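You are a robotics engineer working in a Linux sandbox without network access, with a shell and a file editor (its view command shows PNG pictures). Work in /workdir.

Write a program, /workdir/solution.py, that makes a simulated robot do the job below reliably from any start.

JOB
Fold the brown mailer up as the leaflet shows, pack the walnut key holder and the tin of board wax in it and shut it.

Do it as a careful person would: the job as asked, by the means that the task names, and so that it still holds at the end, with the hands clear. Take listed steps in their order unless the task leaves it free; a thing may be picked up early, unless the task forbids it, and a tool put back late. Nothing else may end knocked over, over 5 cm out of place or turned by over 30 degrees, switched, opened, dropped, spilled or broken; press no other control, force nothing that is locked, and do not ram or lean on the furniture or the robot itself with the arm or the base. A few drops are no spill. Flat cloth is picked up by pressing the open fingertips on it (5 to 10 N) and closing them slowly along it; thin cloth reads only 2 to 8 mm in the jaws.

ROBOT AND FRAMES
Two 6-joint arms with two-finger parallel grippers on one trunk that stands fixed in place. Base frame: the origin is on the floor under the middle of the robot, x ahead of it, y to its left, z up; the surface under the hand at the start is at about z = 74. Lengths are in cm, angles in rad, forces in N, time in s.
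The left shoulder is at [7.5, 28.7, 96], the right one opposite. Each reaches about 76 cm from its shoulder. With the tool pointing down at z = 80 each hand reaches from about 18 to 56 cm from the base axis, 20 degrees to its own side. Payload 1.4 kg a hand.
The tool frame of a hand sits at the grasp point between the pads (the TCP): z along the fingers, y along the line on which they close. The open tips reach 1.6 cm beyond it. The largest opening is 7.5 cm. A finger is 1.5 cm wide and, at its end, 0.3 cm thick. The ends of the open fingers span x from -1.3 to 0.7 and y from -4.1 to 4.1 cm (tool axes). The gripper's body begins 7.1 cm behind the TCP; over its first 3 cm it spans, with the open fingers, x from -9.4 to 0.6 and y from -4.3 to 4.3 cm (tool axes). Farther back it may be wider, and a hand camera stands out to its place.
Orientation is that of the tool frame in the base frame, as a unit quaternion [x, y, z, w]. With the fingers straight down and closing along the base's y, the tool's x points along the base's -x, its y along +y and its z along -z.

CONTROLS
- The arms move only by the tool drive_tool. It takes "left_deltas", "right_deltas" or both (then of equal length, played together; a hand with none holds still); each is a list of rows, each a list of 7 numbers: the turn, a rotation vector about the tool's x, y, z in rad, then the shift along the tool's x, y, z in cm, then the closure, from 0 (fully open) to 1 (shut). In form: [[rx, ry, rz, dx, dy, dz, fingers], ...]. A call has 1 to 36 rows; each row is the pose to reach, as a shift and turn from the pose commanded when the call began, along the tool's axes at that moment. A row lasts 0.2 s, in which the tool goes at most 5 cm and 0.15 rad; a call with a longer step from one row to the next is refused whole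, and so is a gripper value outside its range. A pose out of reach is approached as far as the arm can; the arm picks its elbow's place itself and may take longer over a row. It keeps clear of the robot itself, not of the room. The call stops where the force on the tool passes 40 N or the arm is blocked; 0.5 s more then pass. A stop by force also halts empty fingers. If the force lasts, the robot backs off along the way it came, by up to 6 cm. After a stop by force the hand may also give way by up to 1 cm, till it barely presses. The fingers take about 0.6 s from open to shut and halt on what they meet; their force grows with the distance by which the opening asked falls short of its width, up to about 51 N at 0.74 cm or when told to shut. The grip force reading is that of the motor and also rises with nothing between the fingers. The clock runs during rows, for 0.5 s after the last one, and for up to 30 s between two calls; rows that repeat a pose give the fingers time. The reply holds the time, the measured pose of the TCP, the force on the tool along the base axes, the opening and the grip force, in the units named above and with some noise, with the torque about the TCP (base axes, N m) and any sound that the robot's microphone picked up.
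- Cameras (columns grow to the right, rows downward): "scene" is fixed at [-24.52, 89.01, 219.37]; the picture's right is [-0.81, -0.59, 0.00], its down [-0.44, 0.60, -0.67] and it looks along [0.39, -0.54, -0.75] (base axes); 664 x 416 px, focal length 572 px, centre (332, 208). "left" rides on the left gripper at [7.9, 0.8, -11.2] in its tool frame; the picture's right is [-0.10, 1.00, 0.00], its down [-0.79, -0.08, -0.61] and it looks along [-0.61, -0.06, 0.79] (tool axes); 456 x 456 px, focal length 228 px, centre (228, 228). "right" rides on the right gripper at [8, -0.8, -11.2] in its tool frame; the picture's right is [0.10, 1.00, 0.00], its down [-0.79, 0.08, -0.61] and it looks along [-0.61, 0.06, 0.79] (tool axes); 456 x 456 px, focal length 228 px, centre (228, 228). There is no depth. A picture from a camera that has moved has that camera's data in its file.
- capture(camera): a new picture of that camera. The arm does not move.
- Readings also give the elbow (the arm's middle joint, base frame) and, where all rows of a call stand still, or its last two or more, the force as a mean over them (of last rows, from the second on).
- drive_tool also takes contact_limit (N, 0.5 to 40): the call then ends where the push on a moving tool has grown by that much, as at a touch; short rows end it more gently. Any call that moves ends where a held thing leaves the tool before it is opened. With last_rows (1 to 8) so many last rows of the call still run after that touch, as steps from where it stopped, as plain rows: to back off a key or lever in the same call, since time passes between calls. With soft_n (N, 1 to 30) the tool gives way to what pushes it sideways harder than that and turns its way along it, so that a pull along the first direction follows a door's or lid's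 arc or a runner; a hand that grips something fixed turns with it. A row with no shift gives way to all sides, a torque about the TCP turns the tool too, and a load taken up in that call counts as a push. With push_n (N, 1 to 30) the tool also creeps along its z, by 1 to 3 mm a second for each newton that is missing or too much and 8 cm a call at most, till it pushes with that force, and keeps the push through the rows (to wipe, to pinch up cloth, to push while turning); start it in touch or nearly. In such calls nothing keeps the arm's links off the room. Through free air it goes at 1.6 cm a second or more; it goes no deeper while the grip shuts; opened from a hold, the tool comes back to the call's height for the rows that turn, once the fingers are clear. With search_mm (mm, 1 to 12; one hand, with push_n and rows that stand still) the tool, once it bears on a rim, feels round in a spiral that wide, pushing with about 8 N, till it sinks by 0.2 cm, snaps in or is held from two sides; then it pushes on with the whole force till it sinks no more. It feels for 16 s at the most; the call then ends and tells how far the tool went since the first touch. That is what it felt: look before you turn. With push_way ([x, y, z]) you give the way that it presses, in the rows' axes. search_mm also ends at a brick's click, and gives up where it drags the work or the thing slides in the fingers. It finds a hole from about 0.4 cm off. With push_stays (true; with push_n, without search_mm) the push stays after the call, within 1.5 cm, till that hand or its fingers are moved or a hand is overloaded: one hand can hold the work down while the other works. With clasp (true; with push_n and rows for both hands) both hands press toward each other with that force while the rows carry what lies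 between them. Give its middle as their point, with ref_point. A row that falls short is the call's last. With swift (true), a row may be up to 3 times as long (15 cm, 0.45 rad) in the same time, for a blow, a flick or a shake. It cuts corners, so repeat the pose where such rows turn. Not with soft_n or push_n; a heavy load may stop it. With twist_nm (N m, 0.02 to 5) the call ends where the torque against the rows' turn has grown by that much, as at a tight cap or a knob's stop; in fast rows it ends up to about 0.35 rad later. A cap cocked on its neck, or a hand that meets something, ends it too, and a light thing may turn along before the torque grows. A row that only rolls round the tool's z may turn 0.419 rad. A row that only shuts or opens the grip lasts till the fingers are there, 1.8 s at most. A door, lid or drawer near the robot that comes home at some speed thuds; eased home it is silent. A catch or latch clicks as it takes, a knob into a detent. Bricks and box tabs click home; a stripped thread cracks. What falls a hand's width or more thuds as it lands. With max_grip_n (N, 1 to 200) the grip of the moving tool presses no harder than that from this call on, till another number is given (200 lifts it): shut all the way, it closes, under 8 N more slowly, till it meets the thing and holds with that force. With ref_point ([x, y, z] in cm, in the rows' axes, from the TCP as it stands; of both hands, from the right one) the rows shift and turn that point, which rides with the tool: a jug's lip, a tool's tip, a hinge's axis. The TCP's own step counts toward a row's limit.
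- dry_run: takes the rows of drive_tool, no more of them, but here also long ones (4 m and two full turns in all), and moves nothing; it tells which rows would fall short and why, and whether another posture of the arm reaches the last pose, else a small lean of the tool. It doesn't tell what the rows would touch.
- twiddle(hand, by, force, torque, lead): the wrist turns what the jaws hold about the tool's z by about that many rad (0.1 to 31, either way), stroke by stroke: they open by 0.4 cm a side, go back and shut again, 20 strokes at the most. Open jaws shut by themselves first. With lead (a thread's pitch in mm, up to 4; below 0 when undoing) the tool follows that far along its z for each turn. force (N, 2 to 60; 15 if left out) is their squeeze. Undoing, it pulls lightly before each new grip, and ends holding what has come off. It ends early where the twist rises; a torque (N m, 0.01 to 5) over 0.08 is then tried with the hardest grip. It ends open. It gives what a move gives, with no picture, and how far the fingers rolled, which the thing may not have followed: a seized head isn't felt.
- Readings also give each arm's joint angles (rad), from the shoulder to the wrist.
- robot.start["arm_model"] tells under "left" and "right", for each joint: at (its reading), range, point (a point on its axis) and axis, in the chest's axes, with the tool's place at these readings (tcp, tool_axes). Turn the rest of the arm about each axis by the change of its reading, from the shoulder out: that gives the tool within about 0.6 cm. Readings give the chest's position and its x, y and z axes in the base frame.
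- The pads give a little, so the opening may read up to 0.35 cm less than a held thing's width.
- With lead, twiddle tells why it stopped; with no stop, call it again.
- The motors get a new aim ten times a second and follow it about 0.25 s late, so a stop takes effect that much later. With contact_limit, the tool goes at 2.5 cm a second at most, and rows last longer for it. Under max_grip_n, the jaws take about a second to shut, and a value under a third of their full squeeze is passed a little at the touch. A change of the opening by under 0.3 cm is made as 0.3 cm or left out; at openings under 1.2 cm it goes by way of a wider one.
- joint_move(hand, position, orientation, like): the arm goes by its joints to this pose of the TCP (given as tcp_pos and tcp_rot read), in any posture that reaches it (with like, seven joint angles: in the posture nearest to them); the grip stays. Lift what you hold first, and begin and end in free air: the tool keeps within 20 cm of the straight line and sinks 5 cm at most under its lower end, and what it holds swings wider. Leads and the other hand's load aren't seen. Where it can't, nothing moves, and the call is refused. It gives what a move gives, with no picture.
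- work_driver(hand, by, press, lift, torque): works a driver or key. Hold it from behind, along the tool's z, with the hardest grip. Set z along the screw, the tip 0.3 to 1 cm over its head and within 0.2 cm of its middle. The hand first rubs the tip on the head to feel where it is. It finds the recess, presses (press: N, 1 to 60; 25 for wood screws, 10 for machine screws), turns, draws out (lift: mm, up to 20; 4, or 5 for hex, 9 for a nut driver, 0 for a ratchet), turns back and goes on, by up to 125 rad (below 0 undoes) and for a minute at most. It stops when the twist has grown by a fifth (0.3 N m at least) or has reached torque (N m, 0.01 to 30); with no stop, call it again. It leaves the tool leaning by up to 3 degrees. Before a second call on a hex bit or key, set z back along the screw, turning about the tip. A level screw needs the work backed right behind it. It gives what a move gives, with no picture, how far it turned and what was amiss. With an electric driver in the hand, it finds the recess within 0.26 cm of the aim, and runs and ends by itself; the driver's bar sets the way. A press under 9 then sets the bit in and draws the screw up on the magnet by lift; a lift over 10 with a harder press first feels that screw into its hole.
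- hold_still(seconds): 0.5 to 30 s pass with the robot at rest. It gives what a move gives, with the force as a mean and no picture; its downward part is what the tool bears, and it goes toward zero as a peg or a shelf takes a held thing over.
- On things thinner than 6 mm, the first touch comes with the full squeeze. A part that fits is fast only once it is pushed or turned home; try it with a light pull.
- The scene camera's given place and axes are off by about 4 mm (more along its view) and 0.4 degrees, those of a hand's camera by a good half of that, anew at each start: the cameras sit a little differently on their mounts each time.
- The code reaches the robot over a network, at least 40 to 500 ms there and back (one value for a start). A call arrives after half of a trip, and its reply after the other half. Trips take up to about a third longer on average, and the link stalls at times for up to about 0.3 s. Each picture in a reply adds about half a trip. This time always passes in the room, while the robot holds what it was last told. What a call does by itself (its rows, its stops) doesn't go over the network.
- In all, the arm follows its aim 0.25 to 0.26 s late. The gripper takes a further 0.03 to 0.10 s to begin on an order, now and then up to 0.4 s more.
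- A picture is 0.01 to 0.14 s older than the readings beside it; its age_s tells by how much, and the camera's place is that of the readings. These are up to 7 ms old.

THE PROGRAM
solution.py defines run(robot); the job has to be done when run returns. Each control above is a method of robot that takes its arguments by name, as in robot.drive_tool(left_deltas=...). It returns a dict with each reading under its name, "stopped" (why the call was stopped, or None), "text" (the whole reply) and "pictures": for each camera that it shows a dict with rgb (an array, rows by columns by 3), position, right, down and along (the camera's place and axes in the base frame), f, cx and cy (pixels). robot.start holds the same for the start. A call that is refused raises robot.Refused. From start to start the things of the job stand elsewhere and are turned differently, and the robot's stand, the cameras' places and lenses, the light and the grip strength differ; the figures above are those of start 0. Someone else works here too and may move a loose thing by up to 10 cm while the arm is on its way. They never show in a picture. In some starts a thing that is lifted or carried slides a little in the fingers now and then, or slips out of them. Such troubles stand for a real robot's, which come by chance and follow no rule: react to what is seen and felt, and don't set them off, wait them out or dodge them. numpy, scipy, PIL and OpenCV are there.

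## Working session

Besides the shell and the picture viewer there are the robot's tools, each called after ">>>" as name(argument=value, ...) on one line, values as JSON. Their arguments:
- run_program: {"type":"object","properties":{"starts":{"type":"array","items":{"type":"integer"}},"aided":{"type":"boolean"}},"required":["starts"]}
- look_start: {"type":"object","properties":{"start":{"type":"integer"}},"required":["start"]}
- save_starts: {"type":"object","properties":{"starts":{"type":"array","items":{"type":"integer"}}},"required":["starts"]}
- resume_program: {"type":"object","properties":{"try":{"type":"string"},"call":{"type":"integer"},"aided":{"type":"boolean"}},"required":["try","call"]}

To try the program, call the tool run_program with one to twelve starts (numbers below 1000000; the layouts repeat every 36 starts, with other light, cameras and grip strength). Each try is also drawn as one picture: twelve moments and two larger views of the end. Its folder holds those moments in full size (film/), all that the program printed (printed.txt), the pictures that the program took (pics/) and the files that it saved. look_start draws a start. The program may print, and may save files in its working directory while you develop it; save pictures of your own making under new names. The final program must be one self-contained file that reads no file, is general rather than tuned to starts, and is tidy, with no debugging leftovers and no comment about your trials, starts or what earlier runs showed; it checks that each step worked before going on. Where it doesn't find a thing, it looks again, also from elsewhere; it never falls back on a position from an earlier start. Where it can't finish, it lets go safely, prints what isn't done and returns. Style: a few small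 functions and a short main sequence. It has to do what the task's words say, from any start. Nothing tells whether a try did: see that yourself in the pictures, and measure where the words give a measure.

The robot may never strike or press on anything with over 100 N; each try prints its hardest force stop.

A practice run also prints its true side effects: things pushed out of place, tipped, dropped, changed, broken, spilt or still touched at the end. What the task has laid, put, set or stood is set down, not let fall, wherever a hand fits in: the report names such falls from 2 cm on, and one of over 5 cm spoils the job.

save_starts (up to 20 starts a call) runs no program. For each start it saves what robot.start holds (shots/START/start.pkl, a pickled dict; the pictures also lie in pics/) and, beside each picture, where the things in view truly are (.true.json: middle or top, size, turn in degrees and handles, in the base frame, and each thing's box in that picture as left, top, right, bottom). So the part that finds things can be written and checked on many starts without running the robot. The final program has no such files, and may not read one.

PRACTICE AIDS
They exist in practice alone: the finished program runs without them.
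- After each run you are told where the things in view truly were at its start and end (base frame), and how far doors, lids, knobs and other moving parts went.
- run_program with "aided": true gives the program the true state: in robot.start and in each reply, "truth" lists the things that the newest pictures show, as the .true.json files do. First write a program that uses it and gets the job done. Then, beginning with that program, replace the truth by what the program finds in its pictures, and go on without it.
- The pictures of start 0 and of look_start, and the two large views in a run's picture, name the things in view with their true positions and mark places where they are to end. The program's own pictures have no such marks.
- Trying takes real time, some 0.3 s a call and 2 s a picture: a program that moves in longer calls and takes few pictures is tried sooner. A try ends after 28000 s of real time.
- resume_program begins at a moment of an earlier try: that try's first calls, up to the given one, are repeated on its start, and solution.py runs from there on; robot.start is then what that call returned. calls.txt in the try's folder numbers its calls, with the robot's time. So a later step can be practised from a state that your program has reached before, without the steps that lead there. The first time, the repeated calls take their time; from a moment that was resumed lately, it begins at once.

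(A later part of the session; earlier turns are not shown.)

```bash
cd /workdir; cat src/f_moves.py src/h_pack.py
```

```text
FOLD_GIVES = 17  # degrees that a crease bends without keeping any of it
FOLD_SPRING = 0.0175  # N cm per degree, for each cm of a crease


def rest_angle(cell, bent):
    return cell.keeps * (bent - FOLD_GIVES)


def bend_for(cell, rest):
    return FOLD_GIVES + rest / cell.keeps


def sweep(first, last, step=10):
    return first + (last - first) * shares(abs(last - first) / step)


def face_grip(panel, side, u, v, heading, camera):
    """A hold on a panel by its faces, given as for the right side of the flat mailer.

    The fingertips lie at u, v and point along the heading; the camera stands at +90 or -90 degrees to it."""
    mirror = vec(side, 1, 1)
    return panel, vec(u, v, 0) * mirror, axes(bearing(heading) * mirror, bearing(heading + camera) * mirror)


def hold_pose(mailer, hold):
    spin, shift = mailer.frame(hold[0])
    return dict(at=spin @ hold[1] + shift, tool=spin @ hold[2], point=TIP)


def backed(pose, distance):
    return dict(pose, at=pose['at'] - distance * pose['tool'][:, 2])


def swing(hand, pose, gap):
    """A step by the joints to a pose."""
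    joints = hand.posture(pose['at'], pose['tool'], pose.get('point', TIP))
    if joints is None:
        raise Stuck(f'the {hand.name} hand does not reach {np.round(pose["at"], 1)}')
    return dict(joints=joints, point=pose.get('point', TIP), gap=gap)


def lookout(hand, target, azimuth=105, elevation=38, distance=42):
    """A step to a pose at the hand's own side from which its camera sees the target clear of the fingers."""
    azimuth *= -hand.side
    tool = axes(-bearing(azimuth, elevation + 15), bearing(azimuth))
    return swing(hand, dict(at=target + distance * bearing(azimuth, elevation), tool=tool, point=hand.mount[0]), 7.5)


def stand_by(cell, *hands):
    cell.move({hand: [lookout(hand, cell.mailer.at(0, 0, 3))] for hand in hands})


def shut(cell, hand, panel, **doubts):
    """Close the fingers on a panel and note how they hold it."""
    cell.move({hand: [dict(gap=0, point=TIP, rows=4)]}, max_grip_n=200)
    if hand.width < 0.12:
        raise Stuck(f'the {hand.name} hand missed the {panel}')
    cell.look(**{'creases': {panel: 5}, **doubts})
    note_hold(cell, hand, panel)


def note_hold(cell, hand, panel):
    (spin, shift), (at, tool) = cell.mailer.frame(panel), hand.pose(TIP)
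    spot, facing = spin.T @ (at - shift) * (1, 1, 0) + WALL / 2 * (panel[0] == 'outer') * UP, spin.T @ tool * vec(1, 1, 0)[:, None]
    hand.hold = panel, spot, axes(facing[:, 2], facing[:, 0])


def fork(cell, hand, hold, gap=3.5, run_up=5.0):
    """Bring the open fingers round a panel."""
    pose = hold_pose(cell.mailer, hold)
    cell.move({hand: [swing(hand, dict(pose, at=backed(pose, run_up + 1)['at'] + 3 * UP), gap), backed(pose, run_up)]}, max_grip_n=200)
    cell.look(creases={hold[0]: 2})
    cell.move({hand: [hold_pose(cell.mailer, hold)]}, 1.5)
    cell.settle(hand, 1, 0.2)


def take(cell, hand, hold):
    fork(cell, hand, hold)
    shut(cell, hand, hold[0])


def carry(cell, states, press=0.0, speed=2.0):
    """Move what the hands hold as it moves through these states of the mailer."""
    cell.move({hand: [dict(hold_pose(state, hand.hold), push=-press * UP) for state in states] for hand in cell.hands.values() if hand.hold}, speed)
    cell.mailer = states[-1].moved()


def let_go(cell, hand, gap=3.5, back=7.0):
    at, tool = hand.pose(TIP)
    hand.hold = None
    cell.move({hand: [dict(at=at, tool=tool, point=TIP, rows=2), dict(gap=gap, rows=3), dict(at=at - back * tool[:, 2])]}, 2.0)
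    hand.trim = np.zeros(6)


def between(first, last):
    """States of the mailer that lead from one to another."""
    spin, bend = rotvec(last.axes @ first.axes.T), last.angles - first.angles
    states = []
    for k in shares(max(np.linalg.norm(spin) / 0.15, np.abs(bend).max() / 10)):
        states.append(first.moved((last.place - first.place) * k, rot(spin * k)))
        states[-1].angles = first.angles + bend * k
    return states


def set_down(cell, x, y, yaw):
    """Carry the mailer, just off the table, to a place on it."""
    goal, lifted = cell.mailer.laid(x, y, yaw), cell.mailer.moved(1.5 * UP)
    carry(cell, [lifted] + between(lifted, goal.moved(1.5 * UP)) + [goal])


def slanted(mailer, side, azimuth, lean, roll=0):
    """A tool that leans from the vertical toward the azimuth (as for the right side), its camera on that side too."""
    mirror = vec(side, 1, 1)
    return mailer.axes @ axes(-bearing(azimuth, 90 - lean) * mirror, bearing(azimuth, -lean) * mirror) @ turn(UP, side * roll)


def behind_panel(cell, state, panel, spot, tool, length, rest):
    """The step that sets the shut fingertips on a panel's outer face and bears its crease's spring."""
    normal, (point, axis) = state.frame(panel)[0][:, 2], state.hinge(panel)
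    touch = state.on(panel, *spot, 0)
    force = length * FOLD_SPRING * max(state[panel] - max(rest, rest_angle(cell, state[panel])), 0) / np.linalg.norm(np.cross(axis, touch - point))
    return dict(at=touch - normal * (CARD / 2 + np.abs(normal @ tool) @ (0.6, 0.3, 0)), tool=tool, point=TIP, push=force * normal)


def approach(cell, hand, pose, gap, distance=8, aside=0):
    """Swing to a place back from a pose, and go in along the fingers."""
    far = backed(pose, distance)
    cell.move({hand: [swing(hand, dict(far, at=far['at'] + cell.mailer.way(2 * hand.side, -aside, 1)), gap), far, backed(pose, 2)]}, max_grip_n=200)


def press_home(cell, hand, step, way, most=22):
    """Press harder till the fingertips have come as far along the way as the step asks."""
    for _ in range(3):
        miss = step['at'] - hand.pose()[0]
        if miss @ way < 0.25 or np.linalg.norm(hand.push) > most:
            break
        cell.move({hand: [dict(push=hand.push + 3.5 * miss * min(1, 2 / np.linalg.norm(miss)), rows=2)]})


def push_over(cell, hand, panel, length, way, goal, limit=165, others={}):
    """Bend a crease with the shut fingertips, so far that it comes to rest near the goal.

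    The way gives, for some angles of the crease, the spot to push on and the tool's slant, as for the right side."""
    most = min(bend_for(cell, goal), limit)
    for _ in range(4):
        start, rest = cell.mailer, cell.mailer[panel]

        def step(angle):
            u, v, *slant = [np.interp(angle, list(way), part) for part in zip(*way.values())]
            return behind_panel(cell, start.bent(panel, angle), panel, (hand.side * u, v), slanted(start, hand.side, *slant), length, rest)

        if rest > goal - 7:
            return
        sprung = max(rest, rest_angle(cell, most))
        approach(cell, hand, step(rest - 26), 0, aside=8 * (PANELS[panel][1][1] >= 0 and PANELS[panel][0] != 'front'))
        there, back = [step(a) for a in sweep(rest - 36, most)], [step(a) for a in sweep(most, sprung - 15, 20)]
        cell.move({hand: there}, 1.5)
        press_home(cell, hand, there[-1], start.bent(panel, most).frame(panel)[0][:, 2])
        cell.move({hand: back + [backed(back[-1], 7)]}, 1.5)
        cell.mailer = start.bent(panel, (rest + 2 * sprung) / 3)
        cell.look(0.3, 1.5, creases={PANELS[panel][0]: 7, panel: max((sprung - rest) / 3, 7), **others})
        cell.note('rest')
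        most = min(most + np.clip((goal - cell.mailer[panel]) / cell.keeps, 0, 15), limit + 12)
    if cell.mailer[panel] < goal - 12:
        raise Stuck(f'the {panel} does not stay bent')
def upright(azimuth, lean):
    """A tool that points down, with its camera toward the azimuth and leaning that way."""
    return axes(-bearing(azimuth, 90 - lean), bearing(azimuth))


def grasp_pose(hand, item):
    """Across the key holder's width; the tin is taken with the camera toward the robot."""
    if item.size[0] == item.size[1]:
        return dict(at=item.place + 0.6 * UP, tool=upright(175, 22), point=(0, 0, 1.2))
    return dict(at=item.place + 0.6 * UP, tool=upright(45 + (item.yaw - 45) % 180, 10), point=(0, 0, 1.4))


def holds(hand, item):
    return abs(hand.width - item.width) < 0.6


def pick(cell, hand, item):
    """Find an item from just above it, grip it and lift it; its place under the tool, which then stands for the tool's point."""
    for _ in range(5):
        pose, expected = grasp_pose(hand, item), item.place
        cell.move({hand: [swing(hand, dict(pose, at=pose['at'] + 16 * UP), 7.5), dict(at=pose['at'] + 6 * UP)]}, max_grip_n=200)
        cell.settle(hand, 1, 0.2)
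        if not item.spotted(cell.picture(hand.name)):
            raise Stuck('not seen')
        print('  seen', item.place, item.yaw, item.sides, [(t['centre'], t['yaw']) for n, t in cell.robot.T.items() if item.name in n and 'goal' not in n])
        if np.linalg.norm(item.place - expected) > 3:
            continue
        pose = grasp_pose(hand, item)
        cell.move({hand: [dict(pose, at=pose['at'] + 2.5 * UP)]}, 1.5)
        cell.settle(hand, 1, 0.15)
        cell.move({hand: [pose]}, 0.7)
        cell.move({hand: [dict(gap=0, rows=6)]}, max_grip_n=25)
        at, tool = hand.pose()
        cell.move({hand: [dict(point=hand.point - tool.T @ UP * (at[2] - TABLE), at=vec(*at[:2], TABLE + 3))]}, 1.5)
        print('  held', hand.width, at)
        if holds(hand, item):
            return
        cell.move({hand: [dict(gap=7.5, rows=3)]}, max_grip_n=200)
    raise Stuck(f'the {item.name} slips from the {hand.name} hand')


def release(cell, hand, item):
    at, tool = hand.aimed()
    cell.move({hand: [dict(gap=item.width + 1, rows=4), dict(at=at - 12 * tool[:, 2])]}, 1.5, max_grip_n=200)
    hand.trim = np.zeros(6)


def pack(cell, hand, item, v, tool, shove=0.0):
    """Carry an item over the mailer, lower it to the floor this far back, and slide it on by the shove."""
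    cell.move({hand: [dict(at=hand.aimed()[0] + 7 * UP), dict(at=cell.mailer.at(20 * hand.side, -6, 10), tool=tool), dict(at=cell.mailer.at(0, -3, 10))]})
    cell.look()
    cell.note('over', hand)
    rest = cell.mailer.at(0, v, CARD / 2 + abs(tool[2, 1]) * item.width / 2)
    cell.move({hand: [dict(at=rest + cell.mailer.way(0, -v / 6, 6.5))]}, 1.5)
    cell.settle(hand, 1, 0.15)
    cell.move({hand: [dict(at=rest), dict(push=-2 * UP, rows=2), dict(at=rest + cell.mailer.way(0, shove, 0), rows=3)]}, 1)
    cell.see('down', hand)
    release(cell, hand, item)
    stand_by(cell, hand)


def pack_wares(cell, key_holder, tin):
    pick(cell, cell.left, key_holder)
    pack(cell, cell.left, key_holder, 3.0, turn(cell.mailer.way(1, 0, 0), 17) @ upright(cell.mailer.yaw + 180, 10))
    pick(cell, cell.right, tin)
    pack(cell, cell.right, tin, -2.5, upright(cell.mailer.yaw - 90, 22), 0.9)


def fold_wing(cell, hand):
    """Push a wing round with one finger while the other goes behind the lid, and squeeze the two together."""
    holder = cell.other(hand)
    take(cell, holder, face_grip('lid', holder.side, 4.5, 21.8, -130, 90))
    carry(cell, between(cell.mailer, cell.mailer.laid(42, 4, -90 - 24 * hand.side).bent('lid', 0).bent('tuck', 0)), 0)
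    carry(cell, [cell.mailer], 4)
    cell.look(1, 3, 0.2, {'lid': 4})
    cell.note('clamped', holder)
    side, wing, start = hand.side, ('wing', hand.side), cell.mailer

    def step(angle):
        azimuth, state = np.interp(angle, (90, 180), (38, 0)), start.bent(wing, angle)
        touch, gap = state.on(wing, 12.7 * side, 19.2, -CARD / 2), np.interp(angle, (30, 90, 180), (3, 6, 0.6))
        if angle >= 90:
            gap = 8.3 * np.cos(np.radians(angle / 2))
        across = state.way(*bearing(azimuth - 90) * (side, 1, 1))
        return dict(at=touch - across * gap / 2, tool=slanted(state, side, azimuth, 50), point=TIP, gap=gap, rows=2)

    approach(cell, hand, step(-30), 3)
    cell.move({hand: [step(a) for a in sweep(-30, 90)]}, 1.5)
    cell.see('90', hand)
    cell.move({hand: [step(a) for a in sweep(90, 175)] + [dict(gap=0, rows=3)]}, 1.5)
    cell.see('shut', hand)
    cell.move({hand: [step(a) for a in sweep(175, 90, 20)] + [dict(gap=7.5, rows=2), backed(dict(step(90), gap=7.5), 9)]}, 1.5)
    cell.mailer = start.bent(wing, 70)
    stand_by(cell, hand)
    let_go(cell, holder, back=10)
    stand_by(cell, holder)
    cell.look(creases={wing: 30, 'lid': 5})


def fold_tuck(cell, hand, most=112):
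    """Grip the tuck and bend it, with the lid leaning back so that the hand needn't go low."""
    carry(cell, between(cell.mailer, cell.mailer.laid(42, 6, -85)), 1)
    carry(cell, [cell.mailer], 8)
    cell.look(1, 3)
    take(cell, hand, face_grip('tuck', hand.side, 1.5, 26, -130, 90))
    start, rest = cell.mailer, rest_angle(cell, most)
    bent = start.bent('tuck', most).bent('lid', -17)
    carry(cell, between(start, bent))
    cell.see('bent', hand)
    carry(cell, between(bent, start.bent('tuck', rest).bent('lid', 0)))
    let_go(cell, hand)
    stand_by(cell, hand)
    cell.look(creases={'tuck': 10, 'lid': 8})


def round_tuck(state, side, panel, pitch, gap):
    """The step that sets one finger on the tuck or on the lid, the other lying a gap away across their crease."""
    across, out = state.way(0, np.cos(np.radians(pitch)), np.sin(np.radians(pitch))), state.way(side, 0, 0)
    at = state.on('tuck', side, 26.6, -0.3) + across * gap / 2 if panel == 'tuck' else state.on('lid', side, 21.2, -CARD / 2) - across * gap / 2
    return dict(at=at, tool=axes(side * np.cross(across, out) - 0.47 * out, out), point=TIP, gap=gap, rows=2)


def lower_lid(cell, hand):
    """Press down on the tuck till the lid is half shut, with the wings going in."""
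    start = cell.mailer
    states = [start.bent('tuck', start['tuck'] - 15)] + [start.bent('tuck', start['tuck'] + 10).bent('lid', a) for a in sweep(start['lid'] - 8, 50)]
    steps = [round_tuck(state, hand.side, 'tuck', np.interp(state['lid'], (0, 50), (8, 0)), 7.5) for state in states]
    cell.move({hand: [swing(hand, backed(steps[0], 4), 7.5)] + steps}, 1.5, max_grip_n=200)
    cell.mailer = states[-1]
    cell.look(1, 3, creases={'lid': 8, 'tuck': 8})


def stop_behind(cell, hand):
    """Set the shut fingers against the back wall, so that the box can't slide away."""
    pose = dict(at=cell.mailer.at(2.5 * hand.side, 6.9, 3), tool=slanted(cell.mailer, hand.side, 0, 30), point=TIP)
    approach(cell, hand, dict(pose, at=pose['at'] + cell.mailer.way(0, 1.5, 0)), 0, 10)
    cell.move({hand: [pose]}, 1)


def tuck_in(cell, hand):
    """Bend the tuck in behind the front wall, and bring the lid down after it."""
    side, stop, start = hand.side, cell.other(hand), cell.mailer

    def bending(lid, tuck):
        step = round_tuck(start.bent('lid', lid).bent('tuck', tuck), side, 'tuck', max(lid + tuck / 2 - 90, 0), np.interp(tuck, (65, 115), (5.2, 3.5)))
        return dict(step, push=start.way(0, np.interp(tuck, (70, 110), (0, 3)), 0))

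    cell.move({hand: [bending(np.interp(a, (65, 115), (50, 56)), a) for a in sweep(start['tuck'] - 5, 117, 7)], stop: [dict(push=start.way(0, -2, 0), rows=12)]}, 1.5)
    cell.mailer = start.bent('lid', 56).bent('tuck', 105)
    cell.look(creases={'lid': 7, 'tuck': 15})
    cell.note('pinched', hand)
    cell.move({hand: [bending(a, 117) for a in sweep(56, 72, 5)]}, 1.5)
    cell.see('in', hand, ('left', 'right'))
    cell.move({hand: [dict(round_tuck(start.bent('lid', 72), side, 'lid', 15, 7.5), rows=4)] + [round_tuck(start.bent('lid', a), side, 'lid', 15, 7.5) for a in sweep(72, 90, 5)]}, 1.5)
    cell.see('shut', hand, ('left', 'right'))
    cell.move({hand: [dict(push=-force * UP, rows=4) for force in (5, 12, 20)]})
    cell.see('pressed', hand, ('left', 'right'))
    cell.move({hand: [dict(rows=3), dict(at=hand.aimed()[0] + 8 * UP)], stop: [dict(at=stop.aimed()[0] + start.way(0, 2, 0)), dict(at=stop.aimed()[0] + start.way(4 * stop.side, 2, 10))]})
    cell.mailer = start.bent('lid', 90).bent('tuck', 90)
    stand_by(cell, hand, stop)
    cell.look(creases={'lid': 15})
```

```bash
cd /workdir; cat src/g_fold.py exp/f1.py dev/dbg.py
```

```text
def tipped(mailer, degrees):
    """The mailer with its floor raised about the front crease."""
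    return mailer.moved(spin=turn(mailer.way(1, 0, 0), degrees), about=mailer.at(0, -5.9, 0))


def leaning(hand, spot, lean=25):
    """A tool that points down at the spot, leaning toward its shoulder, with the camera on that side."""
    home = unit((hand.pivots[1] - spot) * (1, 1, 0))
    return axes(-UP - np.tan(np.radians(lean)) * home, home)


def slide_blank(cell, goal):
    """Press both hands on the flat blank and slide it a stroke nearer to the goal."""
    mailer, middle = cell.mailer, vec(0, 5, 0.15)
    shift, spin = goal.at(*middle) - mailer.at(*middle), np.clip(wrapped(goal.yaw - mailer.yaw), -70, 70)
    across, press = bearing(90 - spin / 2), -6 * UP
    spots = {hand: mailer.at(*middle) - 11 * hand.side * across for hand in cell.hands.values()}
    tools = {hand: leaning(hand, spot + shift / 2) for hand, spot in spots.items()}
    cell.move({hand: [swing(hand, dict(at=spot + 8 * UP, tool=tools[hand]), 0), dict(at=spot + 1.5 * UP)] for hand, spot in spots.items()})
    cell.move({hand: [dict(at=spot, rows=3), dict(push=press, rows=2)] for hand, spot in spots.items()})
    states = [mailer.moved(shift * min(2 * k, 1), turn(UP, spin * k ** 2), mailer.at(*middle)) for k in shares(12)]
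    cell.move({hand: [dict(at=state.at(*mailer.axes.T @ (spot - mailer.place)), push=press, rows=2) for state in states] for hand, spot in spots.items()}, 5)
    cell.move({hand: [dict(at=hand.pose()[0], rows=2), dict(at=hand.pose()[0] + 8 * UP, gap=7.5)] for hand in spots})
    cell.mailer = states[-1]
    cell.look(1.5, 5)


def pinch_up_front(cell):
    """Press one finger on the front crease, pinch the wall's edge with the other and roll the wall off the table."""
    hand, mailer = cell.left, cell.mailer
    tool, crease = axes(mailer.way(0, 0.035, -1), mailer.way(-1, 0, 0)), mailer.way(-1, 0, 0)
    inner, press = np.sign(tool[:, 1] @ mailer.way(0, 1, 0)), -24 * UP
    cell.move({hand: [dict(at=mailer.at(-4, -5.7, 3), tool=tool, point=(0, inner * 3.5, 1.6), gap=7, rows=5)]}, max_grip_n=200)
    cell.look()
    cell.move({hand: [dict(at=mailer.at(-4, -5.7, 0.6))]}, 1)
    cell.settle(hand)
    cell.move({hand: [dict(at=mailer.at(-4, -5.7, 0.15)), dict(point=(0, inner * 2, 1.6), push=press, rows=5)]}, 0.5)
    cell.move({hand: [dict(gap=0, at=hand.aimed()[0] + mailer.way(0, 0.25, 0), push=press, rows=2)]}, max_grip_n=16)
    cell.move({hand: [dict(point=(0, inner * (hand.width / 2 + 0.1), 1.6), push=press, rows=3), dict(tool=turn(crease, 6) @ tool, push=press)]}, 1)
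    cell.move({hand: [dict(tool=turn(crease, 32) @ tool, push=press)]}, 1, max_grip_n=10)
    cell.move({hand: [dict(gap=7.5, rows=4), dict(at=hand.aimed()[0] + mailer.way(0, -3, 5))]}, max_grip_n=200)
    hand.trim = np.zeros(6)
    cell.mailer = mailer.bent('front', 10)
    cell.look(0.7, 2, creases={'front': 6})


def pin(cell, hand, u, v, azimuth, lean, gap):
    """Press both open fingertips on the floor, the hand leaning to its own side."""
    pose, force = dict(at=cell.mailer.at(u, v, 0.15), tool=slanted(cell.mailer, hand.side, azimuth, lean), point=(0.6, 0, 1.6)), 18
    cell.move({hand: [swing(hand, backed(pose, 11), gap), backed(pose, 1.5)]})
    cell.move({hand: [pose, dict(push=-force * UP, rows=5)]}, 0.7)


def unpin(cell, hand):
    at, tool = hand.aimed()
    cell.move({hand: [dict(rows=4), dict(at=at - 9 * tool[:, 2])]})


def scoop_front(cell):
    """Slide one finger under the edge of the front wall, raise the wall on it and close on it."""
    hand, mailer = cell.left, cell.mailer
    tool = hold_pose(mailer.bent('front', 58), face_grip('front', -1, 0, 0, 118, -90))['tool']

    def under(angle, depth):
        """The lower finger lies this deep under the wall's edge."""
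        wall = mailer.bent('front', angle)
        lift = wall.frame('front')[0] @ vec(0, 4, (11 + 0.35 * angle) / 6)
        return dict(at=wall.on('front', -3.5, -12.2, -0.15) + depth * mailer.bent('front', 58).frame('front')[0][:, 1], push=lift)

    lower = -np.sign(tool[2, 1])
    cell.move({hand: [dict(at=mailer.at(-3.5, -13.5, 1.5), tool=tool, point=(0.6, lower * 2, 1.6), gap=4)]})
    pin(cell, cell.right, 4, 0, -55, 31, 6.5)
    cell.look(creases={'front': 2})
    rest = mailer['front']
    depth = (6.3 * np.sin(np.radians(rest)) - 0.16) / np.sin(np.radians(58))
    start = under(rest, depth)['at']
    cell.move({hand: [dict(at=start + mailer.way(0, -1.5, 0.15))]}, 1)
    cell.settle(hand)
    cell.move({hand: [dict(at=start + mailer.way(0, -1, 0)), dict(at=start + mailer.way(0, 0.4, 0))]}, 0.4)
    cell.note('under', hand)
    cell.move({hand: [under(a, np.interp(a, (rest, 40, 58), (depth, depth + 0.3, 2.9))) for a in sweep(rest, 58, 5)]}, 0.7)
    cell.mailer = mailer.bent('front', 55)
    cell.look(creases={'front': 8})
    cell.note('raised', hand)
    cell.move({hand: [dict(gap=0, point=(0.6, lower * 0.15, 1.6), push=hand.push, rows=5)]})
    shut(cell, hand, 'front')


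def crease_front(cell):
    hand, flat = cell.left, cell.mailer.laid()
    carry(cell, [flat.bent('front', a) for a in sweep(flat['front'], 145)], 7)
    cell.mailer = flat.bent('front', 138)
    cell.look(1, 3, 0.3, {'front': 6})
    bent, flat = cell.mailer['front'], cell.mailer.laid()
    cell.note('bent', hand)
    carry(cell, [flat.bent('front', a) for a in sweep(bent, rest_angle(cell, bent))])


def pitch(mailer):
    return np.degrees(np.arcsin(mailer.axes[2, 1]))


def take_back_ear(cell):
    """Hold the blank off the table by its front wall, and grip its left back ear."""
    ear, flat = ('back ear', -1), cell.mailer.laid()
    aloft = tipped(flat.laid(45, 4, -48).bent('front', flat['front'] - 40), 10).moved(4 * UP)
    carry(cell, [flat.moved(2 * UP)] + between(flat.moved(2 * UP), aloft))
    for _ in range(3):
        cell.look(0.5, 2, 0.5, {'back': 2}, {'front': 10})
        cell.note('lifted', cell.right)
        if abs(pitch(cell.mailer) - 11) < 4:
            break
        carry(cell, [tipped(cell.mailer, 11 - pitch(cell.mailer))])
    _, spot, facing = face_grip(ear, -1, 12.8, 9.3, -143, 90)
    fork(cell, cell.left, (ear, spot - 0.9 * UP, turn((0, 1, 0), 25) @ facing), 4.5)
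    cell.note('forked', cell.left)
    cell.mailer = cell.mailer.bent(ear, 25).hung('front', cell.mailer['front'] + 8)
    shut(cell, cell.left, ear, lift=0.3, creases={ear: 6, 'back': 4}, hung={'front': 7})
    cell.note('ear', cell.left)
    carry(cell, between(cell.mailer, tipped(cell.mailer.laid().bent('back', 0).bent('front', 65), 22)))
    let_go(cell, cell.right, back=4.5)
    stand_by(cell, cell.right)
    cell.mailer = cell.mailer.bent('front', flat['front'] - 15)
    cell.look(1, 3, 0.7, {'front': 6, 'back': 4, ear: 5})


def crease_back(cell, most):
    hand, ear, start = cell.left, ('back ear', -1), cell.mailer.laid()

    def state(angle):
        swung = start.moved(spin=turn(UP, np.interp(angle, (40, 130), (0, -74 - start.yaw))), about=start.at(-9.8, -5.9, 0))
        return tipped(swung, np.interp(angle, (0, 50, 90, 130), (22, 8, 5, 0))).bent('back', angle).bent(ear, np.interp(angle, (0, 40, 100, 160), (25, 20, 0, -33)))

    for part in ((0, 70), (70, most)):
        carry(cell, [state(a) for a in sweep(*part)], 5)
        cell.look(1, 3, 0.7, {'back': 7, 'lid': 2, ear: 6})
        cell.note('back', hand)
    bent, flat = cell.mailer['back'], cell.mailer.laid()
    carry(cell, between(flat, tipped(flat.laid(42, 2, -86), 2).bent('back', rest_angle(cell, bent)).bent(ear, -10)))
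    let_go(cell, hand)
    stand_by(cell, hand)
    cell.look(1, 3, 0.2, {'back': 7, 'lid': 3, ear: 7, ('back ear', 1): 7, ('wing', -1): 5})


def stand_front(cell):
    pin(cell, cell.left, -6.5, 1.2, -4, 40, 0)
    push_over(cell, cell.right, 'front', 19, {0: (6, -10.5, -50, 24, -60)}, 91, others={('front ear', side): 18 for side in (1, -1)})


def turn_ears_in(cell, hand):
    push_over(cell, hand, ('back ear', hand.side), 6, {0: (13.4, 8.9, 0, 55, 90), 60: (13.4, 8.4, 0, 55, 90), 100: (13.4, 7.9, -40, 55, 90), 140: (13.4, 7.4, -40, 55, 90)}, 79)
    push_over(cell, hand, ('front ear', hand.side), 6, {0: (13.8, -8.6, -22, 45, 0), 90: (13.8, -8.2, -22, 45, 0), 148: (13.8, -7.8, 0, 45, 0)}, 79)


def hold_front(cell, hand, heading=128):
    take(cell, hand, face_grip('front', hand.side, 5.5 - (heading - 128) / 9, -9.7, heading, -90))


def bear_down(cell, **creases):
    carry(cell, between(cell.mailer, cell.mailer.laid().bent('front', 88)), 8)


def hold_back_ear(cell, hand):
    """Grip a back ear and press it on the floor, which stands the back wall upright."""
    take(cell, hand, face_grip(('back ear', hand.side), hand.side, 12.4, 8.7, -137, 90))


def rolled(mailer, side, outer, over):
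    """With a side wall raised by one angle and its inner half bent over by another."""
    return mailer.bent(('outer', side), outer).bent(('top', side), over / 2).bent(('inner', side), over / 2)


def round_wall(state, side, pitch=None, gap=0.0, depth=4.2, height=None, lean=25, v=-1):
    """The step that sets the upper finger on a side's inner wall; the other is a gap below it, or on the outer wall."""
    upper = state.on(('inner', side), side * (16.8 + depth), v, -CARD / 2)
    if height:
        across = upper - state.on(('outer', side), side * (9.82 + height), v, -CARD / 2)
        gap, across = np.linalg.norm(across), unit(across)
    else:
        across = state.way(-side * np.sin(np.radians(pitch)), 0, np.cos(np.radians(pitch)))
    back = state.way(0, 1, 0)
    tool = axes(side * np.cross(across, back) + np.tan(np.radians(lean)) * back, -back)
    return dict(at=upper - across * max(gap / 2, 0.3), tool=tool, point=TIP, gap=gap)


def raise_side(cell, hand, holder):
    side, flat = hand.side, cell.mailer.laid()
    tilted = flat.moved(spin=turn(flat.way(0, -side, 0), 10), about=flat.at(-9.8 * side, 0, 0)).bent(('outer', -side), flat['outer', -side] + 10 * (flat['outer', -side] < 45))
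    under = dict(round_wall(flat, side, 28), at=flat.at(21 * side, -1, 1.6))
    cell.move({hand: [swing(hand, backed(dict(under, at=under['at'] + 1.5 * UP), 9), 0)]})
    carry(cell, between(flat, tilted), 4)
    cell.mailer = tilted.bent(('outer', side), -4)
    cell.look(0.5, 1.5, 0.5, {('outer', side): 3, ('outer', -side): 3})
    cell.note('tilted')
    cell.move({hand: [dict(under, at=under['at'] + flat.way(4 * side, 0, 0.5)), under, round_wall(rolled(flat, side, 20, 10), side, 28)]}, 1.5)
    carry(cell, between(cell.mailer.bent(('outer', side), 0), flat), 8)
    cell.mailer = rolled(flat, side, 25, 12)
    cell.look(0.5, 1.5, 0.1, {('outer', side): 8, ('top', side): 4, ('inner', side): 4})
    cell.note('raised', hand)


def roll_side(cell, hand):
    """Stand a side wall up, roll its inner half over between the fingers and squeeze it till its tabs catch."""
    side, flat = hand.side, cell.mailer.laid()
    rising = [round_wall(rolled(flat, side, a, 0.55 * a), side, 27, np.interp(a, (35, 65), (0, 7.3))) for a in sweep(20, 80)]
    rolling = [dict(round_wall(rolled(flat, side, 90, a), side, depth=np.interp(a, (55, 90, 150), (3.7, 3.9, 4.8)), height=np.interp(a, (55, 90, 150), (2.2, 2, 1.6))),
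                    push=-np.interp(a, (40, 90), (0, 4)) * UP) for a in sweep(45, 150)]
    low = [dict(round_wall(flat, side, 89), at=flat.at((10.05 - max(gap, 1) / 2) * side, -1, 1.6), gap=gap, rows=4) for gap in (3, 0)]
    cell.move({hand: [dict(step, rows=2) for step in rising + rolling] + low}, 1.5)
    cell.see('shut', hand)
    cell.move({hand: [dict(rows=4), dict(push=-16 * UP, rows=4), dict(push=-16 * UP, rows=3)]}, 1.5, max_grip_n=3)
    cell.see('pressed', hand)
    cell.move({hand: [dict(rows=4)]}, max_grip_n=200)
    let_go(cell, hand, 4, 9)
    cell.mailer = rolled(cell.mailer, side, 90, 180)
    cell.look(0.5, 1.5, 0.1, {('outer', side): 4, ('top', side): 4, ('inner', side): 4})


def seat_side(cell, hand):
    """Press on the top of a rolled wall till its tabs are home."""
    pose = dict(round_wall(cell.mailer.laid(), hand.side, 36), at=cell.mailer.laid().at(8 * hand.side, -1, 6.3))
    cell.move({hand: [dict(at=hand.aimed()[0] + 3 * UP, gap=0), dict(pose, at=pose['at'] + 2 * UP)]})
    cell.move({hand: [dict(pose, push=-force * UP, rows=4) for force in (4, 12, 22, 22)]}, 1)
    cell.move({hand: [dict(rows=3), dict(at=pose['at'] + 6 * UP)]})


def hold_side(cell, hand):
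    """Grip a finished side wall from above and press it on the table."""
    panel, spot, facing = face_grip(('outer', hand.side), hand.side, 13, -1, 155, 90)
    take(cell, hand, (panel, spot + WALL / 2 * UP, facing))
    carry(cell, [cell.mailer.laid()], 8)
def begin(c):
    c.mailer=true_mailer(c.robot.T); calibrate(c)
def slide(c):
    slide_blank(c,Mailer(47,3,-55)); stand_by(c,c.right)
def pinch(c):
    for k in range(4):
        pinch_up_front(c); c.note('pinch')
        if c.mailer['front']>8: break
def scoop(c):
    scoop_front(c); c.note('scooped',c.left); print(c.left.hold[1]); unpin(c,c.right); stand_by(c,c.right)
def front(c):
    m=c.mailer; set_down(c,46,3,-55); c.look(1,3,.1,{'front':4}); c.note('placed'); note_hold(c,c.left,'front')
    crease_front(c); set_down(c,45,0,-55); let_go(c,c.left); stand_by(c,c.left); c.look(1,3,.1,{'front':5})
def hold(c):
    take(c,c.right,face_grip('front',1,3,-9.5,122,-90))
def back(c): crease_back(c,160)
def ears_r(c): turn_ears_in(c,c.right)
def swap(c): hold_front(c,c.right); unpin(c,c.left); bear_down(c)
def ears_l(c): turn_ears_in(c,c.left)
def swap2(c): hold_front(c,c.left); let_go(c,c.right); bear_down(c)
def swap3(c):
    hold_back_ear(c,c.right); c.note('ear',c.right); m=c.mailer; carry(c,between(m,m.bent('back',90).bent(('back ear',1),88)),3); let_go(c,c.left); carry(c,[c.mailer.bent('back',92)],8); stand_by(c,c.left); c.look(.5,2,.1,{'front':4,'back':5})
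def raise_l(c): raise_side(c,c.left,c.right)
def roll_l(c): roll_side(c,c.left)
def seat_l(c): seat_side(c,c.left)
def swap4(c): let_go(c,c.right); stand_by(c,c.right); hold_side(c,c.left)
def raise_r(c): raise_side(c,c.right,c.left)
def roll_r(c): roll_side(c,c.right)
def seat_r(c): seat_side(c,c.right); stand_by(c,c.right); c.look()
def packing(c):
    let_go(c,c.left); stand_by(c,c.left); c.look(); k,t=wares()
    for it,n in((k,'walnut key holder'),(t,'tin of board wax')): it.place=vec(*c.robot.T[n]['centre'][:2],TABLE); it.yaw=c.robot.T[n]['yaw']
    pack_wares(c,k,t); c.look()
def wing_r(c): fold_wing(c,c.right)
def wing_l(c): fold_wing(c,c.left)
def tuck(c): hold_front(c,c.right,140); fold_tuck(c,c.left); let_go(c,c.right); stand_by(c,c.right)
def lid(c): lower_lid(c,c.left); c.note('lowered',c.left); stop_behind(c,c.right); tuck_in(c,c.left)
STEPS=[begin,slide,pinch,scoop,front,hold,take_back_ear,back,stand_front,swap,ears_l,swap2,ears_r,swap3,raise_l,roll_l,seat_l,swap4,raise_r,roll_r,seat_r,packing,wing_r,wing_l,tuck,lid]
import pickle
np.set_printoptions(precision=2, suppress=True, linewidth=200)
DOWN=axes([0,0,-1],[-1,0,0])
class Log:
    def __init__(s,robot): s.r=robot; s.start=robot.start; s.Refused=robot.Refused; s.L=[('start',{},robot.start)]; s.T={}; s.n=0; s.take(robot.start)
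    def take(s,r):
        for t in r.get('truth',[]): s.T[t['name']]=t
    def __getattr__(s,n):
        def f(**k):
            r=getattr(s.r,n)(**k); s.n+=1; r['n']=s.n; s.L.append((n,k,r))
            if n=='capture': s.take(r)
            else: [print('   SOUND',s.n,l[:150]) for l in r['text'].split('\n') if re.search('sound|hear|click|thud',l.lower())]
            return r
        return f
    def note(s,*a): s.L.append(('note',a,None))
    def save(s): pickle.dump(s.L,open('log.pkl','wb')); pickle.dump(CK,open('ck.pkl','wb')); pickle.dump(FITS,open('fits.pkl','wb'))
def tname(n):
    if n=='floor': return 'brown mailer'
    if isinstance(n,str): return 'brown mailer '+dict(front='front wall',back='back wall',lid='lid',tuck='tuck flap')[n]
    return 'brown mailer '+('right ' if n[1]>0 else 'left ')+{'outer':'outer wall','top':'wall top','inner':'inner wall','wing':'lid wing'}.get(n[0],n[0])
def short(n): return n if isinstance(n,str) else ('R' if n[1]>0 else 'L')+''.join(w[0] for w in n[0].split())
def true_angles(T): return np.array([0]+[T.get(tname(n),{}).get('now',0) for n in NAMES[1:]])
def true_mailer(T):
    t=T['brown mailer']; m=Mailer(*t['centre'][:2],t['yaw']); m.angles=true_angles(T); return m
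def angs(a): return ' '.join(f'{short(n)}={x:.0f}' for n,x in zip(NAMES,a) if abs(x)>1)
def yaw_of(m): return np.degrees(np.arctan2(m.axes[1,0],m.axes[0,0]))
def note(c,tag,h=None):
    m=c.mailer; T=c.robot.T; t=T['brown mailer']; ta=true_angles(T)
    s=f"[{c.robot.n}] {tag}: {(m.place-[0,0,74]).round(1)} {m.yaw:.0f} t{np.degrees(np.arccos(m.axes[2,2].clip(-1,1))):.0f} true {(np.array(t['centre'])-[0,0,74]).round(1)} {t['yaw']:.0f} t{t['tilt']} q{getattr(c,'verdict',vec(0,0)).astype(int)} "
    s+=' '.join(f'{short(n)}={x:.0f}/{y:.0f}' for n,x,y in zip(NAMES,m.angles,ta) if abs(x-y)>4 or abs(y)>15)
    if h: s+=f" | tip {(m.axes.T@(h.pose(TIP)[0]-m.place)).round(1)} F {(m.axes.T@h.force()).round(0)} w {h.width}"
    print(s)
Cell.note=note
def see(c,tag,h,cams=None):
    if 'DRY' in globals(): return
    for n in cams or [h.name]: c.picture(n)
    T=c.robot.T; a=true_angles(T); m=c.mailer.laid(); t=T['brown mailer']
    print(f"[{c.robot.n}] {tag}",' '.join(f'{short(n)}={y:.0f}' for n,y in zip(NAMES,a) if abs(y)>3 and (isinstance(n,str) or n[1]==h.side)),'w',h.width,'tip',(m.axes.T@(h.pose(TIP)[0]-m.place)).round(1),'F',(m.axes.T@h.force()).round(0),t['centre'],t['yaw'])
Cell.see=see
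def calibrate(c):
    m=c.mailer; c.unsure(1,2); x,y=m.at(0,3,0)[:2]
    for k,(dx,dy,z,yaw,lean) in enumerate([(0,20,94,0,20),(-3,14,86,50,25),(4,16,88,-45,30),(-8,18,84,0,10)]):
        c.move({h:[dict(at=vec(38+dx,np.clip(y,-6,6)-h.side*dy,z),tool=turn((0,1,0),-lean)@turn((h.side,0,0),lean*.6)@turn(UP,h.side*yaw)@DOWN)] for h in c.hands.values()})
        V=[c.picture(n) for n in c.hands]
        for v in V: c.find_fingertips(v)
        c.fit(V)
CK={}; FITS=[]; RESUME=None
def freeze(o): return {k:v for k,v in vars(o).items()}
def ck(c,name):
    d={k:v for k,v in vars(c).items() if k not in('robot','hands','left','right','mailer')}
    CK[name]=(c.robot.n,pickle.dumps(dict(cell=d,mailer=c.mailer and freeze(c.mailer),left=freeze(c.left),right=freeze(c.right),T=c.robot.T)))
def thaw(cls,d): o=cls.__new__(cls); vars(o).update(d); return o
_fit=Cell.fit
def _logfit(c,views,*a,**k):
    before=copy.copy(c.mailer); r=_fit(c,views,*a,**k)
    FITS.append(dict(n=c.robot.n,before=freeze(before),after=freeze(c.mailer),views=[(v.n,v.camera,v.eye,v.axes) for v in views],T=dict(c.robot.T),r=r)); return r
Cell.fit=_logfit
_pic=Cell.picture
def _logpic(c,cam): v=_pic(c,cam); v.n=c.robot.n; return v
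Cell.picture=_logpic
def run(robot):
    robot=Log(robot); names=[s.__name__ for s in STEPS]; first=0
    if RESUME:
        import base64,zlib; name,robot.n,d=pickle.loads(zlib.decompress(base64.b85decode(RESUME))); d=pickle.loads(d)
        c=thaw(Cell,{'keeps':.62,**d['cell']}); c.robot=robot; robot.T=d['T']; c.mailer=thaw(Mailer,d['mailer']); c.left,c.right=thaw(Hand,d['left']),thaw(Hand,d['right']); c.hands=dict(left=c.left,right=c.right)
        first=names.index(name)+1
    else: c=Cell(robot)
    try:
        for s in STEPS[first:]: s(c); c.note('== '+s.__name__); ck(c,s.__name__)
    except Stuck as e:
        import traceback; print('STUCK',e,[f'{f.name}:{f.lineno}' for f in traceback.extract_tb(e.__traceback__)][1:])
        if 'DRY' not in globals(): [c.picture(n) for n in('left','right','scene')]; c.note('end')
    finally: robot.save()
```

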